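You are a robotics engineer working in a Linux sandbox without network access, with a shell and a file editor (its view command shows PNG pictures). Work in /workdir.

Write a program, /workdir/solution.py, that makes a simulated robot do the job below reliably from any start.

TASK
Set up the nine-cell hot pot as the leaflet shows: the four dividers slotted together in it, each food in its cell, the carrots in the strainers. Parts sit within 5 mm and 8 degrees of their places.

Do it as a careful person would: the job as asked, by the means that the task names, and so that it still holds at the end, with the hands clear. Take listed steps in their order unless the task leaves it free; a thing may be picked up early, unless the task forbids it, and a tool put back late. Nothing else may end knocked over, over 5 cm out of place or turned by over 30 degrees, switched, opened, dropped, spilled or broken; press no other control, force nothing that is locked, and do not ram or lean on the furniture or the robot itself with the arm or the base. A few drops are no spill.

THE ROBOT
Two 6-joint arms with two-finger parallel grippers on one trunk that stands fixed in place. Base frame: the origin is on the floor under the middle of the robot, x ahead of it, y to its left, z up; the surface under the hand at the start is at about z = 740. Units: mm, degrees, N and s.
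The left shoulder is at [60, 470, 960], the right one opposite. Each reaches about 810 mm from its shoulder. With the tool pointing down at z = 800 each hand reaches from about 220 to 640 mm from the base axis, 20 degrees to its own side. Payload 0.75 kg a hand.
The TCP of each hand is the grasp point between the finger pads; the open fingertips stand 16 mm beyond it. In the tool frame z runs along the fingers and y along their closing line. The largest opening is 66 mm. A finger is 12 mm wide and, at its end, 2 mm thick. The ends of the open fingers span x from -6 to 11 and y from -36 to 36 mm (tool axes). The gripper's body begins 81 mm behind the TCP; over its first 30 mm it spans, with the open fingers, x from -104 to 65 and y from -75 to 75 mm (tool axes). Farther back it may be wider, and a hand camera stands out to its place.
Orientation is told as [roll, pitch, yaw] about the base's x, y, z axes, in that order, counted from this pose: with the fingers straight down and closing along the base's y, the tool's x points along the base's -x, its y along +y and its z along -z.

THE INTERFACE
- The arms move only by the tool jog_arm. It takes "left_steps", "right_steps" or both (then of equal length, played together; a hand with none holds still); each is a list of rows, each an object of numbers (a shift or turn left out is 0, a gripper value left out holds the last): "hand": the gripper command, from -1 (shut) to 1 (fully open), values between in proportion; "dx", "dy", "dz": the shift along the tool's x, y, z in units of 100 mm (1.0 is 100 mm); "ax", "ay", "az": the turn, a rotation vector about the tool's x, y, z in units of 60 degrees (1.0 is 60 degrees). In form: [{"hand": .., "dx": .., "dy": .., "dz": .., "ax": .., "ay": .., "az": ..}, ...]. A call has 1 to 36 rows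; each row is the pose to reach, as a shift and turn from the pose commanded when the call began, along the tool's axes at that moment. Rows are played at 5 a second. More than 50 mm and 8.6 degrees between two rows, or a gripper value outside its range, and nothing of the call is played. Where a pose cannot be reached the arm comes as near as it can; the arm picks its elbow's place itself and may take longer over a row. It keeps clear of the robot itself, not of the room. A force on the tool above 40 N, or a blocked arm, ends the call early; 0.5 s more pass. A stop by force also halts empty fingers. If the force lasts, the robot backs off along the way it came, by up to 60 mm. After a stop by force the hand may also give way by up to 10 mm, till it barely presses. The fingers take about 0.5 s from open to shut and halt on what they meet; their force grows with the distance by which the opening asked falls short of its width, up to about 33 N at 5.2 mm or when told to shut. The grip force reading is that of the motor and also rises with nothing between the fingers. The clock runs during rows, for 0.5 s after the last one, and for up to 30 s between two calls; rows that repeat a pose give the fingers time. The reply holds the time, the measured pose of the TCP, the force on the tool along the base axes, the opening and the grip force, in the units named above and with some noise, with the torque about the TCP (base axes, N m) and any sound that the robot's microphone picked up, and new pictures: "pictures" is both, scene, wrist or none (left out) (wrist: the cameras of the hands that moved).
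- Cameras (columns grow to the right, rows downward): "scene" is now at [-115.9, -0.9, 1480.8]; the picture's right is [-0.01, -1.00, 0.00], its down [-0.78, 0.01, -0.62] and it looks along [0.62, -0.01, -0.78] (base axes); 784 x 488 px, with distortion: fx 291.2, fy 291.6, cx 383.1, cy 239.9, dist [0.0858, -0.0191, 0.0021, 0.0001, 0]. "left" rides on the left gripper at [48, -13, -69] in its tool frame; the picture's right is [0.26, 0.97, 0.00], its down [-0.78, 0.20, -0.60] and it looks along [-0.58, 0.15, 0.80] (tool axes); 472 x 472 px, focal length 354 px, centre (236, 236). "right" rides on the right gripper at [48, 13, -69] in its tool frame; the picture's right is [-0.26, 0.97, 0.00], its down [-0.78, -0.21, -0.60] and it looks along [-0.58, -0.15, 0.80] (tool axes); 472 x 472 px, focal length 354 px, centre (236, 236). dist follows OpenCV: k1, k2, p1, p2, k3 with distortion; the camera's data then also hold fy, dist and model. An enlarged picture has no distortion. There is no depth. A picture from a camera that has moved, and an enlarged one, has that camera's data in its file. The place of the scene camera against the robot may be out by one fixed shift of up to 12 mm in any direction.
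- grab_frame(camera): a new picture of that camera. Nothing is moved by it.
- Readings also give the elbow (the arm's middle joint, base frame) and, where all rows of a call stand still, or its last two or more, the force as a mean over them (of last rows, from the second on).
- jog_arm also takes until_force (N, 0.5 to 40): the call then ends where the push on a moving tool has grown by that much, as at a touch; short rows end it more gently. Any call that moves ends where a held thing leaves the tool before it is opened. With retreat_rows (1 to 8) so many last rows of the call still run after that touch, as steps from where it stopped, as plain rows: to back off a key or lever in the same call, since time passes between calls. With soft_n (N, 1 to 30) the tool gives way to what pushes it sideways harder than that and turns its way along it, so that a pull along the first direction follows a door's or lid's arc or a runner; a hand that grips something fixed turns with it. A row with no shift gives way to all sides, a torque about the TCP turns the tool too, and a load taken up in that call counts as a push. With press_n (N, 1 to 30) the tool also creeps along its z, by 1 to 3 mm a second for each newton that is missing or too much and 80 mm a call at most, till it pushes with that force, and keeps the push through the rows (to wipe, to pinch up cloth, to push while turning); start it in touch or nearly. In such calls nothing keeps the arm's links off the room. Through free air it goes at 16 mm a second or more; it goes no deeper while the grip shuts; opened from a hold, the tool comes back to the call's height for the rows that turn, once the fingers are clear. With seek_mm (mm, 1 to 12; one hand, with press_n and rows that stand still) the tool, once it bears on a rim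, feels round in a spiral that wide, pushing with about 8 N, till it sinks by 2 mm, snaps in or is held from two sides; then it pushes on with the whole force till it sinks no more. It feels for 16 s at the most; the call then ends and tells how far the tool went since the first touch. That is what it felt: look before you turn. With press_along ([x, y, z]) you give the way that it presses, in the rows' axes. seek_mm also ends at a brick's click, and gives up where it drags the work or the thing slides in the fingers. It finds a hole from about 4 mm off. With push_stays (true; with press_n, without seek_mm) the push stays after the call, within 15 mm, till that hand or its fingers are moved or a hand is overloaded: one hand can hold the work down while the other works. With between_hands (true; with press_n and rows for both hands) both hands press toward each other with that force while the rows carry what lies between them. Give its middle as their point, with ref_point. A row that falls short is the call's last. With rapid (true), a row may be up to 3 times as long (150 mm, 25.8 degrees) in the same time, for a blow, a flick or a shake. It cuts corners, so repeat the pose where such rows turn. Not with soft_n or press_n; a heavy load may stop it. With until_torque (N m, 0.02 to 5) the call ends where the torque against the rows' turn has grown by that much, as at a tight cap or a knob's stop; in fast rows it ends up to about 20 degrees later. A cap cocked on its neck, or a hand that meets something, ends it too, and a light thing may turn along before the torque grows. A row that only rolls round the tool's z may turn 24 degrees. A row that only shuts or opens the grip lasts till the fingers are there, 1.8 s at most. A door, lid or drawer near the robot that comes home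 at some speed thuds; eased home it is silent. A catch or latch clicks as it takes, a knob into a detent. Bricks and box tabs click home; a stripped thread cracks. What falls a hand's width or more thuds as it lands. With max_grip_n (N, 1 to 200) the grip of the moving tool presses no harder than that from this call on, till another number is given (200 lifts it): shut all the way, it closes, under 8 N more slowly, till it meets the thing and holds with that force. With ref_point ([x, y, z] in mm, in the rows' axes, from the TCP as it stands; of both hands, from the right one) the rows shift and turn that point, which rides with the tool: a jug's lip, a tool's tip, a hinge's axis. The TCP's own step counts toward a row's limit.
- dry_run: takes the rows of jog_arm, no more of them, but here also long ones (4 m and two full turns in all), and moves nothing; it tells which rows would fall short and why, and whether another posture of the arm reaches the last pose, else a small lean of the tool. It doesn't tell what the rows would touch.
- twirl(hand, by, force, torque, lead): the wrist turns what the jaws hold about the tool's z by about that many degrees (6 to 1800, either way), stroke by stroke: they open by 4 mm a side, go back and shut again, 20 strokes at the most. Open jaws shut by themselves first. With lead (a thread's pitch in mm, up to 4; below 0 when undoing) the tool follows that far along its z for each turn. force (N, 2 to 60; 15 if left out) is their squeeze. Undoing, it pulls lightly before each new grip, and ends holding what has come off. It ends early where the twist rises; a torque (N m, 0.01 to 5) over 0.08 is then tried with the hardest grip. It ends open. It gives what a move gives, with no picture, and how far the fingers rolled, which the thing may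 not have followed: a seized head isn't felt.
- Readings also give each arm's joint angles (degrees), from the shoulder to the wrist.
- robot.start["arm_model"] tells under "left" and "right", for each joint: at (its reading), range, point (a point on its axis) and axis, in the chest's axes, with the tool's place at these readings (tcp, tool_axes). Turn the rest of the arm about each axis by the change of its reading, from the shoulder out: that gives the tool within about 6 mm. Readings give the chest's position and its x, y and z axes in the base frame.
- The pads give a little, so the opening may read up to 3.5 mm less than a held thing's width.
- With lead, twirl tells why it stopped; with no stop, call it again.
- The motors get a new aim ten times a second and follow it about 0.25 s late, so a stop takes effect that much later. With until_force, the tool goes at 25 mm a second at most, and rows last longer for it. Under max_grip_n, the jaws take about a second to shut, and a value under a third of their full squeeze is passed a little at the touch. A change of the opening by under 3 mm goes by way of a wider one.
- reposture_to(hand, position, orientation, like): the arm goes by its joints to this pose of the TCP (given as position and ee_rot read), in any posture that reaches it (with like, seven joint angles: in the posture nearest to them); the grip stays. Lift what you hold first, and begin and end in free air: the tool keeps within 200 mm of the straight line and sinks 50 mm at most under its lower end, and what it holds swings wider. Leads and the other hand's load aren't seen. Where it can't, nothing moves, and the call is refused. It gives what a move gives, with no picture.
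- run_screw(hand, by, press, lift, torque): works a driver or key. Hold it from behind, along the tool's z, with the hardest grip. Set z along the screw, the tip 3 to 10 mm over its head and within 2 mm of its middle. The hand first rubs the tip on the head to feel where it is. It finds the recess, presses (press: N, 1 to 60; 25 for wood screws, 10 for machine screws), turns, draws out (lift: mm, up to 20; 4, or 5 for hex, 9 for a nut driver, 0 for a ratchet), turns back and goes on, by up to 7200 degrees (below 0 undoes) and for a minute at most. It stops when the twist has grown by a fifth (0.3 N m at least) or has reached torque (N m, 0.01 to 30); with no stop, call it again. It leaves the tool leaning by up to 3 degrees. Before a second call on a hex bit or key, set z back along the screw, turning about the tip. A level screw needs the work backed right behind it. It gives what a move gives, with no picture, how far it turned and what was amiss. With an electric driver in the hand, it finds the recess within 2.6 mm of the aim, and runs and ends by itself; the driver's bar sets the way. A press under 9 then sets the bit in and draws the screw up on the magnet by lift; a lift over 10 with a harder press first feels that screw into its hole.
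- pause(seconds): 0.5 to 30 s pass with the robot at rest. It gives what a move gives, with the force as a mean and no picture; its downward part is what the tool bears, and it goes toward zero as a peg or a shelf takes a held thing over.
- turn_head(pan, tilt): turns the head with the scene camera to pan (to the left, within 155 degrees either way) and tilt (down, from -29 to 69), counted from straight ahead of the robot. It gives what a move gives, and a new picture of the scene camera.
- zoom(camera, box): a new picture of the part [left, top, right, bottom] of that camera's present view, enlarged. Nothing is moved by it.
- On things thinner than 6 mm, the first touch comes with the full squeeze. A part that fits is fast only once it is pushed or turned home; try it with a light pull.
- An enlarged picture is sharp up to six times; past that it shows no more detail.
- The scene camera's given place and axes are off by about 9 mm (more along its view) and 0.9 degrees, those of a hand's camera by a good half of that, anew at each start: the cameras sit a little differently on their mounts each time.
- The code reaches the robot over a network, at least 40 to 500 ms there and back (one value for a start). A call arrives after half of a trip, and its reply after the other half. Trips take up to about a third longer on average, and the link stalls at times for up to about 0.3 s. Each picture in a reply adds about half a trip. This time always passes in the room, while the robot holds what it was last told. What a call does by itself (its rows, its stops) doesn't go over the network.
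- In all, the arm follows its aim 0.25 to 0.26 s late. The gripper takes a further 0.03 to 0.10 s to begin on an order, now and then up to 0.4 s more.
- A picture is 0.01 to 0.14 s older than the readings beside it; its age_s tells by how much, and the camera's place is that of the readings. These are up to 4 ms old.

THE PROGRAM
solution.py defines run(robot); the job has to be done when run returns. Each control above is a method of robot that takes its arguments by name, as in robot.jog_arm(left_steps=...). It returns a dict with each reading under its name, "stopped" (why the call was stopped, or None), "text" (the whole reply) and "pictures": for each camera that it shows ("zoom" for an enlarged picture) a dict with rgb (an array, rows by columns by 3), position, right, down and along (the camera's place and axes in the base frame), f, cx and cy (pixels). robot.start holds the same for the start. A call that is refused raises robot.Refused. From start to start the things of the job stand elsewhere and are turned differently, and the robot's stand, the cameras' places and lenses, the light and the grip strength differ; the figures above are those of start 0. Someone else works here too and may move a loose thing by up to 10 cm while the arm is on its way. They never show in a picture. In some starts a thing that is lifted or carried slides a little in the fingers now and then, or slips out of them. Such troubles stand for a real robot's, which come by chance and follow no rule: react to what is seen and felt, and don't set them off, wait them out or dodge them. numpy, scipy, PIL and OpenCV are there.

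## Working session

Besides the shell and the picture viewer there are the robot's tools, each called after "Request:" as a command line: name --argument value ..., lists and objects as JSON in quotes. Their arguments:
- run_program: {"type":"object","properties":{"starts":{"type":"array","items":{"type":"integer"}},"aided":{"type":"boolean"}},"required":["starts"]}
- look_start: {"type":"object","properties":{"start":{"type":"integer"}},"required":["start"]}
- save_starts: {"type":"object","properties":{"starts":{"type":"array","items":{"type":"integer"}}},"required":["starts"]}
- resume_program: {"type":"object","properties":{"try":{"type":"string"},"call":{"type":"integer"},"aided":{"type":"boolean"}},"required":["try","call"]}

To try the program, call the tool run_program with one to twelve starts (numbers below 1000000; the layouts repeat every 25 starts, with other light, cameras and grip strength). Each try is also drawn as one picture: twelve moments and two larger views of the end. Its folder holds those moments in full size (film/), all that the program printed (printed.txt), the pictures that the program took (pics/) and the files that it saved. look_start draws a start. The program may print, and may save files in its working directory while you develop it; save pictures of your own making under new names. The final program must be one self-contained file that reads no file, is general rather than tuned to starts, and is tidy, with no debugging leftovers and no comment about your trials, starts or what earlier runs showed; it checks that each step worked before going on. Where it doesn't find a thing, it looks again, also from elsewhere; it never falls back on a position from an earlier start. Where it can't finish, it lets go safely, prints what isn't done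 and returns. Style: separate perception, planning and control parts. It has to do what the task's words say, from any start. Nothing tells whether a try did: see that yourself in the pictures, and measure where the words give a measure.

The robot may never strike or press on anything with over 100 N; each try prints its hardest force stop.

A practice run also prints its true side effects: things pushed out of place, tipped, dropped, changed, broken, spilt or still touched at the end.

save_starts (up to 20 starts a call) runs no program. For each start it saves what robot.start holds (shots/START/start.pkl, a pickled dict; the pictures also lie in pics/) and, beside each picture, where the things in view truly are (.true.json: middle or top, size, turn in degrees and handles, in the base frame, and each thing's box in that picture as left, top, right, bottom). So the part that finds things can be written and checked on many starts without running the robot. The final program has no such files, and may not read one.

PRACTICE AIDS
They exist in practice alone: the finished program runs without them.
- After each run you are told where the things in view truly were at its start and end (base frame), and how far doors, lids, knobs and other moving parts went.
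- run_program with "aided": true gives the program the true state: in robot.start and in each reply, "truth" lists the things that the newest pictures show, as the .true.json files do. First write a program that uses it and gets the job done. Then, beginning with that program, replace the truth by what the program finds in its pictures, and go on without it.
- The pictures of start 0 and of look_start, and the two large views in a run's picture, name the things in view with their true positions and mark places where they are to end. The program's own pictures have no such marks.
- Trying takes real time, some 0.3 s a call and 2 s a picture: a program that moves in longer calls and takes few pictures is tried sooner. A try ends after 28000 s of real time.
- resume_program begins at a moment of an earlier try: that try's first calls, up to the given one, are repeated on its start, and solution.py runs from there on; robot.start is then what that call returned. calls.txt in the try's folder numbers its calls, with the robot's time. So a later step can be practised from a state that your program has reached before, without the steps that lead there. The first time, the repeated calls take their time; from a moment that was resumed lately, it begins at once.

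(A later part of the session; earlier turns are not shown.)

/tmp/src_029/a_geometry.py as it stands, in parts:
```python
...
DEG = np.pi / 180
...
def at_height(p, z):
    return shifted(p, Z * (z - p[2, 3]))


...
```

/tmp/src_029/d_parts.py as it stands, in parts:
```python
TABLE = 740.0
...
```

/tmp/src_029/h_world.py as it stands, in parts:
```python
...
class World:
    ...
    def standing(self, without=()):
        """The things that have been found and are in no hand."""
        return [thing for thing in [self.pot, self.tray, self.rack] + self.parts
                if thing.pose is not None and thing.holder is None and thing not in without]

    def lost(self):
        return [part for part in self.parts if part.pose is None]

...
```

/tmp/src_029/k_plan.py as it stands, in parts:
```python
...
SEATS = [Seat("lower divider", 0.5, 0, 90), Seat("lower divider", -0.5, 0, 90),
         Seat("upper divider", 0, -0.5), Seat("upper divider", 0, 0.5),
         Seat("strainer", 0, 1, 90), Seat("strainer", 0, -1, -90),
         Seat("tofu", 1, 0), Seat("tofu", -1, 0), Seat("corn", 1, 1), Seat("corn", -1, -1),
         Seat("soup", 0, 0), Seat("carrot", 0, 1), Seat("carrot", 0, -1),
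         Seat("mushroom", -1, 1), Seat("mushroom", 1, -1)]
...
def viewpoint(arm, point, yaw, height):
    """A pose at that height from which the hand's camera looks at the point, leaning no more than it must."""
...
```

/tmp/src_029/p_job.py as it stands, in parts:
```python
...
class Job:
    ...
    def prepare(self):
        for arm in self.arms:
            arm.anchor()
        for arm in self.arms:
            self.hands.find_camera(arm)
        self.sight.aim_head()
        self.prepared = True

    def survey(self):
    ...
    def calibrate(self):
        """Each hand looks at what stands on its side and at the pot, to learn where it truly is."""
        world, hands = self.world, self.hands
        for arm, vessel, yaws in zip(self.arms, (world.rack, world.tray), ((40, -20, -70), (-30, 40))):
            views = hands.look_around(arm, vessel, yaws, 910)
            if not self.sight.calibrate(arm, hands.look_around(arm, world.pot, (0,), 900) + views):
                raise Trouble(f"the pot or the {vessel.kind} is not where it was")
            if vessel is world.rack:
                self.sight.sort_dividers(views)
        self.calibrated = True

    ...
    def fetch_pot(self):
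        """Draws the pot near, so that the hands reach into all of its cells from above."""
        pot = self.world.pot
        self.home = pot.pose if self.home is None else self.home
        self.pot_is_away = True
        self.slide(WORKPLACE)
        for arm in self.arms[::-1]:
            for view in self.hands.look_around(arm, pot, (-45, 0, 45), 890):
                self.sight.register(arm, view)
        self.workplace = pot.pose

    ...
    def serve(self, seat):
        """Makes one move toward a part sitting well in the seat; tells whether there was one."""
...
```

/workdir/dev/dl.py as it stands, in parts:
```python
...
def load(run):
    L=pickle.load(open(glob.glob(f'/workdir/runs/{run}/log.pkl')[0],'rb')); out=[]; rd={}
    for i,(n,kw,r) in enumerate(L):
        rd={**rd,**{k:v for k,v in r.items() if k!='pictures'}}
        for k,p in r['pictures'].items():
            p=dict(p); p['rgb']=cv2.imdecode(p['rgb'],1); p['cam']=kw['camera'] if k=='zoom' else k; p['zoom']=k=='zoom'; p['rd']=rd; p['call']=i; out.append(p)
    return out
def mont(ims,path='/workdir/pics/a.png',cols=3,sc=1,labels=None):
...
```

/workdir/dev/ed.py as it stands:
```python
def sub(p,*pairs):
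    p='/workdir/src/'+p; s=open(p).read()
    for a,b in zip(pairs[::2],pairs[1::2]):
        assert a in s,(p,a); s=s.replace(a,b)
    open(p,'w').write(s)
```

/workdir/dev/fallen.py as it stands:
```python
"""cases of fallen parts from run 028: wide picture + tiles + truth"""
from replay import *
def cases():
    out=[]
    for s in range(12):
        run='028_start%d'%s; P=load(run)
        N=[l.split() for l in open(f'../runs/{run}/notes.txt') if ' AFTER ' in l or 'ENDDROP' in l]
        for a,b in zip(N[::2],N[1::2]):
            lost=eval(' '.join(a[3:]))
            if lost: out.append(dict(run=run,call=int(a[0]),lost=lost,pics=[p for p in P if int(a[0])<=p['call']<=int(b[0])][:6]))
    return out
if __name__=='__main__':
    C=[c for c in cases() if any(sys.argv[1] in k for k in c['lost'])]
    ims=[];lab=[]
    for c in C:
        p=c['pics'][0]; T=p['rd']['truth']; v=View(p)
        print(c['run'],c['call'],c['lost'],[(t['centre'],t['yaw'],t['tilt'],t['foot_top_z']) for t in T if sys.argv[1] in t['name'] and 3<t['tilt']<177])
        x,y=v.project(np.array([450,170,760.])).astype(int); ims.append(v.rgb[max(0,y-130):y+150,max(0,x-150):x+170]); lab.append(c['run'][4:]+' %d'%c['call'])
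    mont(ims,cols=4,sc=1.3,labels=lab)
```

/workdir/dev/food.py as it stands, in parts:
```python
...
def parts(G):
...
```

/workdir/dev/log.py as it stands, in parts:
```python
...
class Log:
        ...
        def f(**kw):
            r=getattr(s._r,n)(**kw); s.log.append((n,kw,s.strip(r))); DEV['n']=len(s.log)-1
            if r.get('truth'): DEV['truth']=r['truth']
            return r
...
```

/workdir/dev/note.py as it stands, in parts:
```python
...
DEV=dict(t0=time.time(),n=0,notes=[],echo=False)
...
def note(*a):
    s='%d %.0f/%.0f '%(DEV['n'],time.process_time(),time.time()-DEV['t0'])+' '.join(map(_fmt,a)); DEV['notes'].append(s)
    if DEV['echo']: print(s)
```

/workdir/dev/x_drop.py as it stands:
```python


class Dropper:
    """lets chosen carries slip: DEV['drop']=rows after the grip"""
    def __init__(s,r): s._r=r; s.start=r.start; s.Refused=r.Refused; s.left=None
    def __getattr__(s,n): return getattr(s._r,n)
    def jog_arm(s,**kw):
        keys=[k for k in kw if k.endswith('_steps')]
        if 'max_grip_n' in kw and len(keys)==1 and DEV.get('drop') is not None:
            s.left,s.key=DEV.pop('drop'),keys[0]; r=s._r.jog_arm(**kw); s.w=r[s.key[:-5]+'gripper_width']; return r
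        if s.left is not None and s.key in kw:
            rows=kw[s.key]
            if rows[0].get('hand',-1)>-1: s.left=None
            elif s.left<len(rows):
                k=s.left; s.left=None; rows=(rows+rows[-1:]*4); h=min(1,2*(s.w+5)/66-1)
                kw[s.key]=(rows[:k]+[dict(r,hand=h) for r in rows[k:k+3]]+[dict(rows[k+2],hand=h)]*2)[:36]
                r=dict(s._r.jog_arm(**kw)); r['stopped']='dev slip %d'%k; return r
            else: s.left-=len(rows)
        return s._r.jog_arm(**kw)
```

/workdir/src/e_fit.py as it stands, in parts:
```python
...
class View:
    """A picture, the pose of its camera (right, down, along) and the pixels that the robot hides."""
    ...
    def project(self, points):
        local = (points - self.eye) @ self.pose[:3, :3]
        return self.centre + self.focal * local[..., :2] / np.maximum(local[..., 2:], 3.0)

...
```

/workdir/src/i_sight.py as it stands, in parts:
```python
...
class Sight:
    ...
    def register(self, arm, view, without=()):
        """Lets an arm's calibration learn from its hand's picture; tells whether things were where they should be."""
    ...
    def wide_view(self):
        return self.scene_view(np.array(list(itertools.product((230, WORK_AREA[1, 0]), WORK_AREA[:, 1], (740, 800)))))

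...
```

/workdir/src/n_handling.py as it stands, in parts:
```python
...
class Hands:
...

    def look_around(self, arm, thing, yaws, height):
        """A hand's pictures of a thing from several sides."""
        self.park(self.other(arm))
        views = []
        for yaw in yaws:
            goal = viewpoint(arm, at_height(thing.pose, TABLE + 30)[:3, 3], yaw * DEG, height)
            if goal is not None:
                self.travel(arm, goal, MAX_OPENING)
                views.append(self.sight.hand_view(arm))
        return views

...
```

View /workdir/pics/a.png

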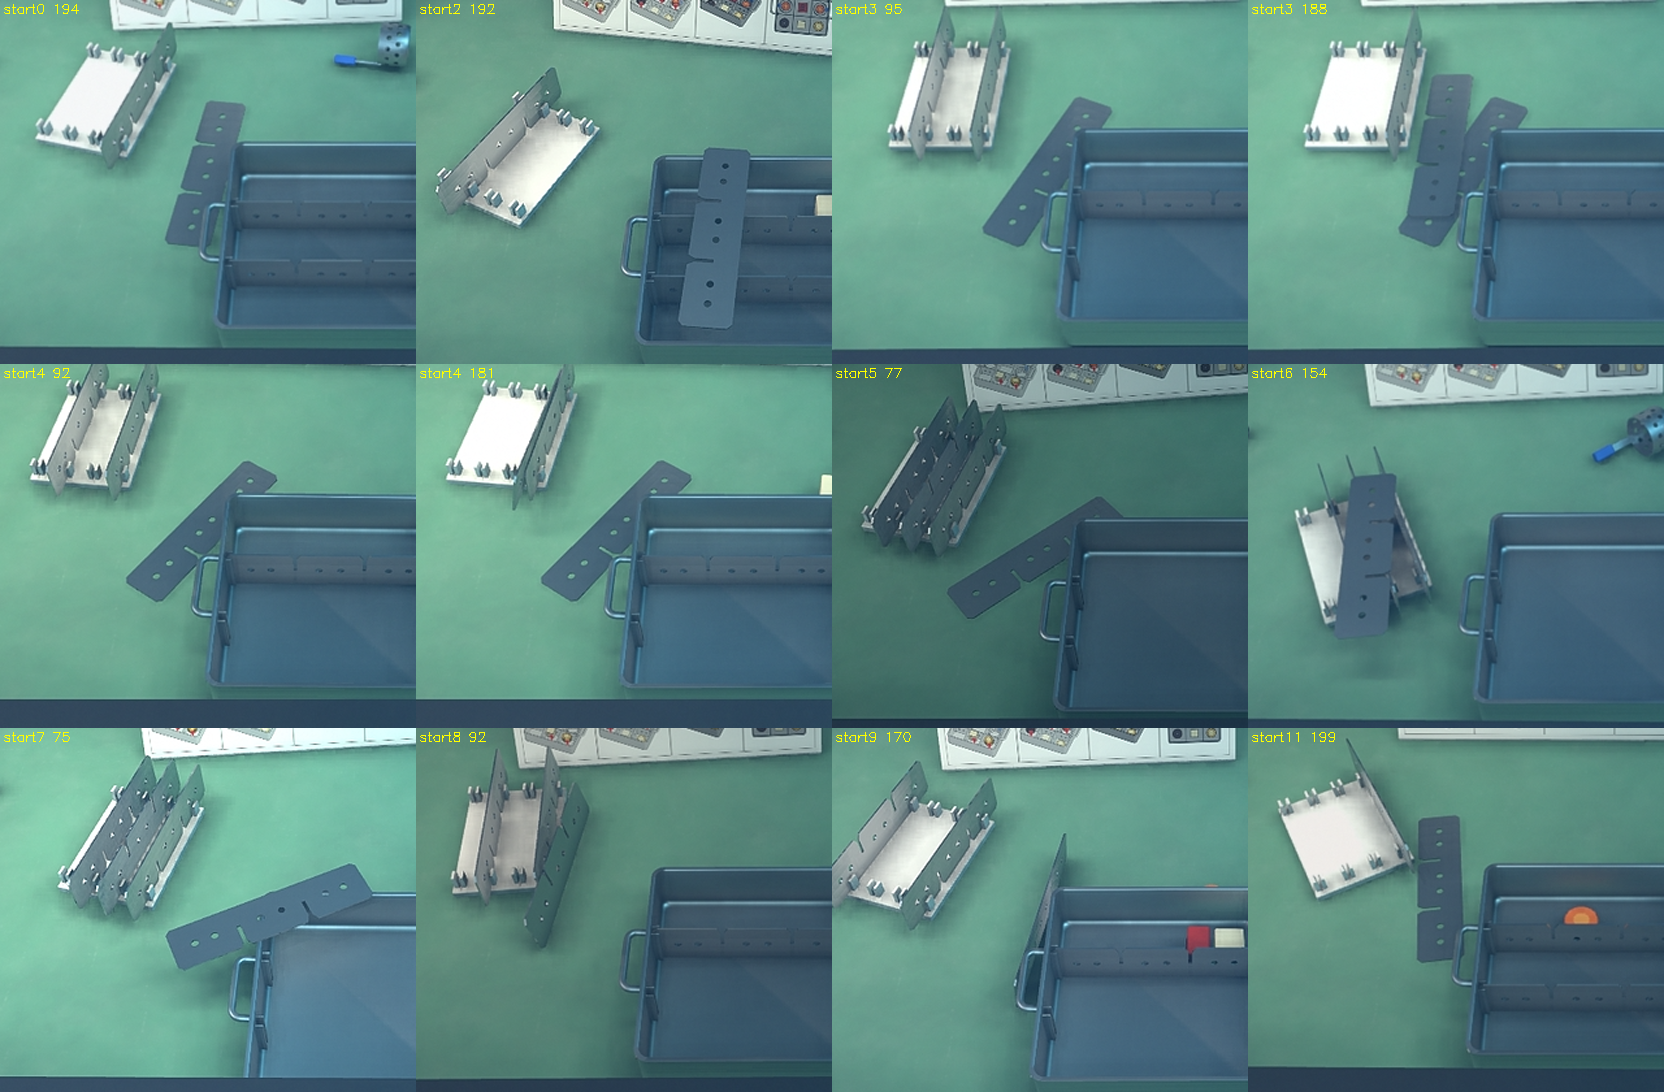

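```bash
cd /workdir/dev && cat > /tmp/v.py <<'EOF'
from fallen import *
NAME={v:k for k,v in KIND.items()}
ims=[];lab=[]
for c in cases():
    k=c['lost'][0]
    if 'divider' in k: continue
    L=pickle.load(open(f"../runs/{c['run']}/log.pkl",'rb')); T0=L[0][2]['truth']
    p=c['pics'][0]; v=View(p)
    T=[t for t in p['rd']['truth'] if t['name']==NAME[k] and min(np.linalg.norm(np.subtract(t['centre'],u['centre'])) for u in T0 if u['name']==t['name'] or 1)>6]
    print(c['run'],c['call'],k,[(t['centre'],t['yaw'],t['tilt'],t['foot_top_z']) for t in T])
    if not T: continue
    x,y=v.project(np.array(T[0]['centre'])).astype(int); im=cv2.copyMakeBorder(v.rgb,80,80,80,80,0); ims.append(im[y+20:y+140,x+20:x+140]); lab.append(c['run'][9:]+' %d %s'%(c['call'],k))
mont(ims,cols=6,sc=2.2,labels=lab)
EOF
PYTHONPATH=. python /tmp/v.py
```

```text
Traceback (most recent call last):
  File "/tmp/v.py", line 1, in <module>
    from fallen import *
  File "/workdir/dev/fallen.py", line 2, in <module>
    from replay import *
  File "/workdir/dev/replay.py", line 2, in <module>
    from hv import *
  File "/workdir/dev/hv.py", line 1, in <module>
    from gen import *
  File "/workdir/dev/gen.py", line 2, in <module>
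    from lib import *
  File "/workdir/dev/lib.py", line 3, in <module>
    for _f in sorted(glob.glob('/workdir/src/*.py')): exec(compile(open(_f).read(),_f,'exec'))
                                                      ~~~~^^^^^^^^^^^^^^^^^^^^^^^^^^^^^^^^^^^^
  File "/workdir/src/a_geometry.py", line 13, in <module>
    import cv2
ModuleNotFoundError: No module named 'cv2'
```

View /workdir/pics/a.png

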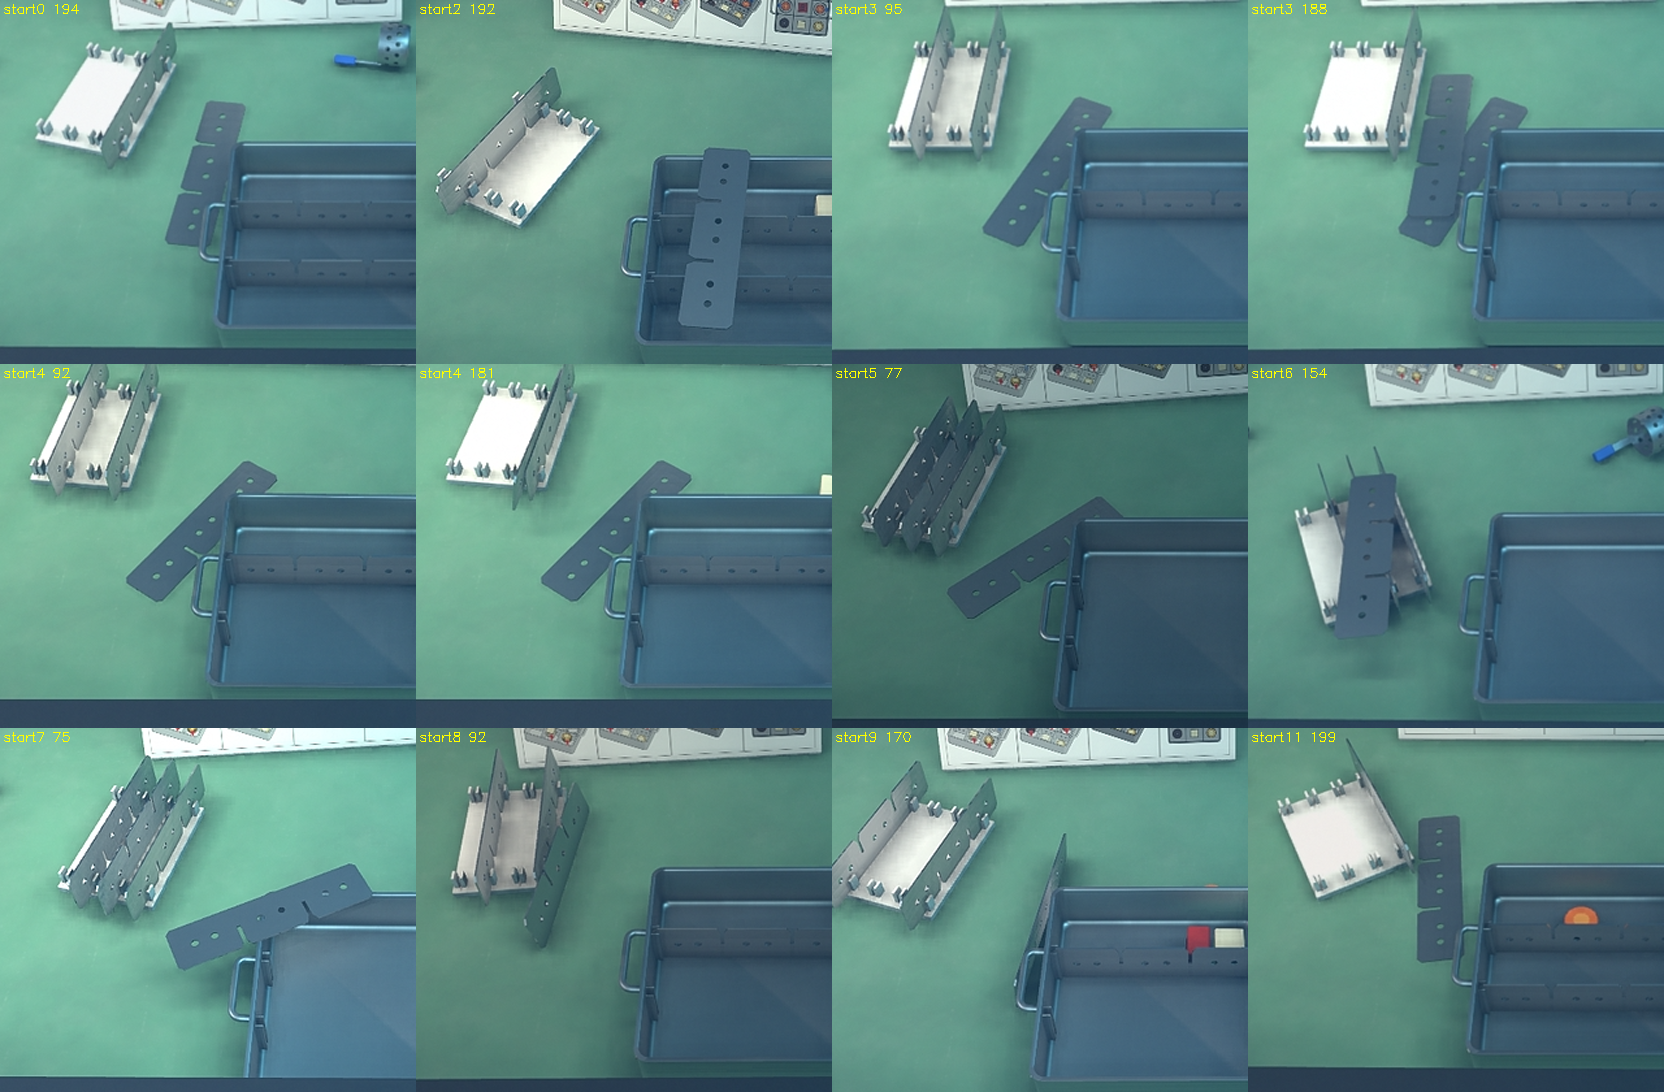

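```bash
cd /workdir/dev && echo $PYTHONPATH && PYTHONPATH=.:$PYTHONPATH python /tmp/v.py
```

```text
028_start0 122 strainer [([655.0, -57.0, 768.0], 171.0, 90, [724.0, 811.0])]
028_start0 154 soup [([411.0, -145.0, 774.0], -100.0, 36, [748.0, 801.0])]
028_start0 174 mushroom [([416.0, -221.0, 756.0], 30.0, 170, [739.0, 773.0])]
028_start1 129 tofu [([499.0, -226.0, 778.0], -93.0, 56, [754.0, 802.0])]
028_start2 122 strainer [([630.0, -308.0, 770.0], -99.0, 90, [735.0, 806.0])]
028_start2 140 soup [([502.0, -233.0, 764.0], -92.0, 90, [744.0, 784.0])]
028_start2 158 carrot [([409.0, -191.0, 758.0], -94.0, 20, [739.0, 776.0])]
028_start3 115 strainer [([359.0, -254.0, 796.0], -52.0, 18, [736.0, 857.0])]
028_start3 148 carrot [([350.0, -223.0, 760.0], -147.0, 90, [733.0, 786.0])]
028_start3 168 soup [([452.0, -230.0, 774.0], -81.0, 51, [744.0, 803.0])]
028_start4 112 strainer [([576.0, -212.0, 801.0], -87.0, 47, [741.0, 860.0])]
028_start4 130 mushroom [([399.0, -163.0, 770.0], -127.0, 83, [736.0, 803.0])]
028_start5 112 mushroom [([338.0, -35.0, 764.0], 22.0, 102, [731.0, 797.0])]
028_start6 91 strainer [([602.0, -44.0, 768.0], 37.0, 90, [724.0, 811.0])]
028_start6 134 mushroom [([448.0, -215.0, 781.0], -85.0, 0, [769.0, 793.0])]
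028_start7 109 carrot [([367.0, -187.0, 757.0], -97.0, 17, [739.0, 775.0])]
028_start8 160 corn [([330.0, -197.0, 762.0], -49.0, 90, [732.0, 791.0])]
028_start9 120 carrot [([464.0, -65.0, 752.0], -96.0, 0, [740.0, 764.0])]
028_start10 157 carrot [([461.0, -82.0, 752.0], 103.0, 180, [740.0, 764.0])]
028_start11 129 strainer [([413.0, -289.0, 774.0], -97.0, 90, [742.0, 805.0])]
028_start11 150 mushroom [([430.0, -238.0, 756.0], -92.0, 0, [744.0, 768.0]), ([495.0, -217.0, 767.0], -79.0, 52, [740.0, 794.0])]
028_start11 168 carrot [([427.0, -336.0, 756.0], -84.0, 0, [744.0, 768.0]), ([390.0, -1.0, 756.0], -17.0, 0, [744.0, 768.0])]
```

View /workdir/pics/a.png

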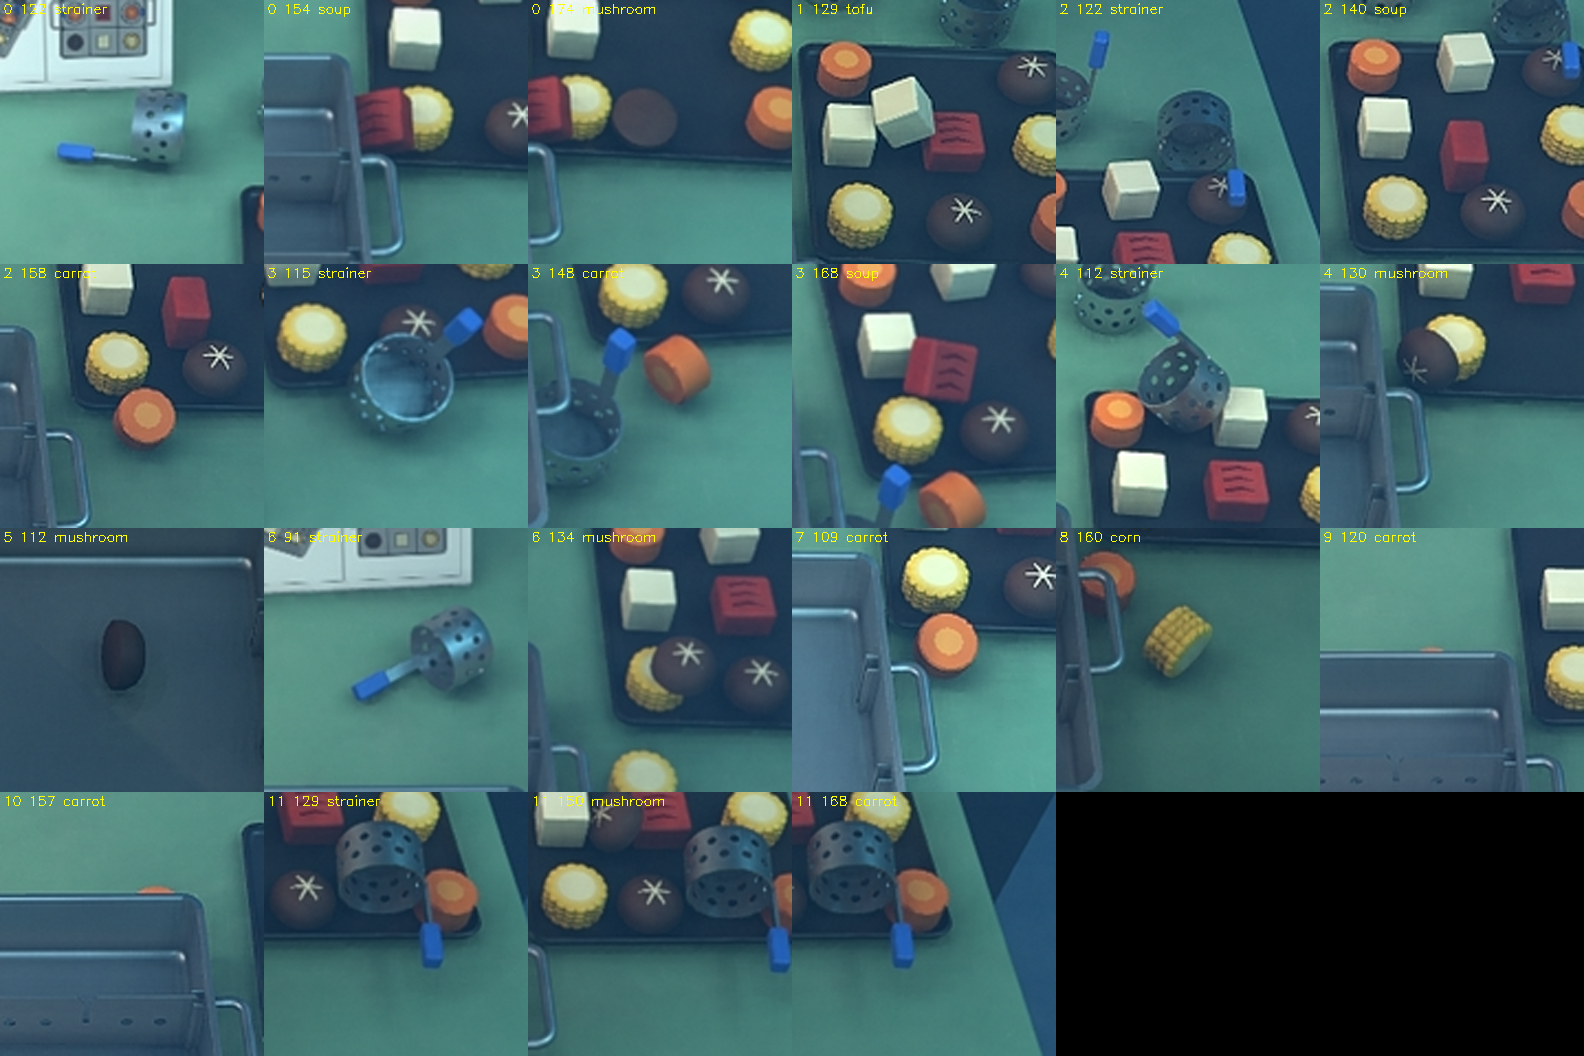

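```bash
cd /workdir/dev && cat > /tmp/e.py <<'EOF'
from ed import sub
sub('n_handling.py','''    def look_around(self, arm, thing, yaws, height):
        """A hand's pictures of a thing from several sides."""''','''    def look_around(self, arm, spot, yaws, height):
        """A hand's pictures of a spot on the table from several sides."""''',
'viewpoint(arm, at_height(thing.pose, TABLE + 30)[:3, 3], yaw * DEG, height)','viewpoint(arm, np.r_[spot[:2], TABLE + 30], yaw * DEG, height)')
sub('p_job.py','look_around(arm, vessel,','look_around(arm, vessel.position,','look_around(arm, world.pot,','look_around(arm, world.pot.position,','look_around(arm, pot,','look_around(arm, pot.position,')
EOF
PYTHONPATH=.:$PYTHONPATH python /tmp/e.py
cat > x_data.py <<'EOF'

def run(robot):
    import pickle
    rng=np.random.default_rng(int(robot.start['pictures']['scene']['rgb'].sum()))
    job=Job(Dropper(robot)); w=job.world; cases=[]
    def retry(f):
        for _ in range(4):
            try: return f()
            except Trouble as t: note("TROUBLE",t); job.survey()
    job.prepare(); job.survey(); retry(job.calibrate); retry(job.fetch_pot)
    def pack(v): return dict(rgb=cv2.imencode('.png',v.rgb)[1],pose=v.pose,focal=v.focal,centre=v.centre,blocked=cv2.imencode('.png',v.blocked)[1])
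    def drop(seat,rows):
        DEV['drop']=int(rows)
        try: job.serve(seat)
        except Trouble as t: note("DROP",seat.kind.split()[-1],rows,t)
        DEV.pop('drop',None)
        job.survey(); wide=job.sight.wide_view(); truth=DEV.get('truth'); note("AFTER",[p.kind for p in w.lost()])
        for p in [p for p in w.lost() if p.kind==seat.kind][:1]:
            spot=p.last_seen; arm=min(job.arms,key=lambda arm: np.linalg.norm(spot-arm.chain.shoulder)); n=DEV['n']
            views=job.hands.look_around(arm,spot,(-60,0,60),930)
            ok=[job.sight.register(arm,v) for v in views]
            cases.append(dict(call=n,kind=p.kind,spot=spot,ok=ok,views=[pack(v) for v in [wide]+views],truth=truth,lost=[q.kind for q in w.lost()],world=[(t.kind,t.pose) for t in w.standing()]))
            pickle.dump(cases,open('cases.pkl','wb'))
        for p in w.lost(): w.parts.remove(p)
    k=rng.integers(0,4)
    for seat in SEATS[:k]: retry(lambda: job.serve(seat))
    drop(SEATS[k],rng.integers(14,27))
    for j in rng.permutation(9)[:3]: drop(SEATS[6+j],rng.integers(15,24))
    drop(SEATS[4+rng.integers(2)],rng.integers(13,27))
    drop(SEATS[13],rng.integers(15,24))
EOF
cd .. && python build.py dev/x_drop.py dev/x_data.py
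```

```text
2321 lines
```

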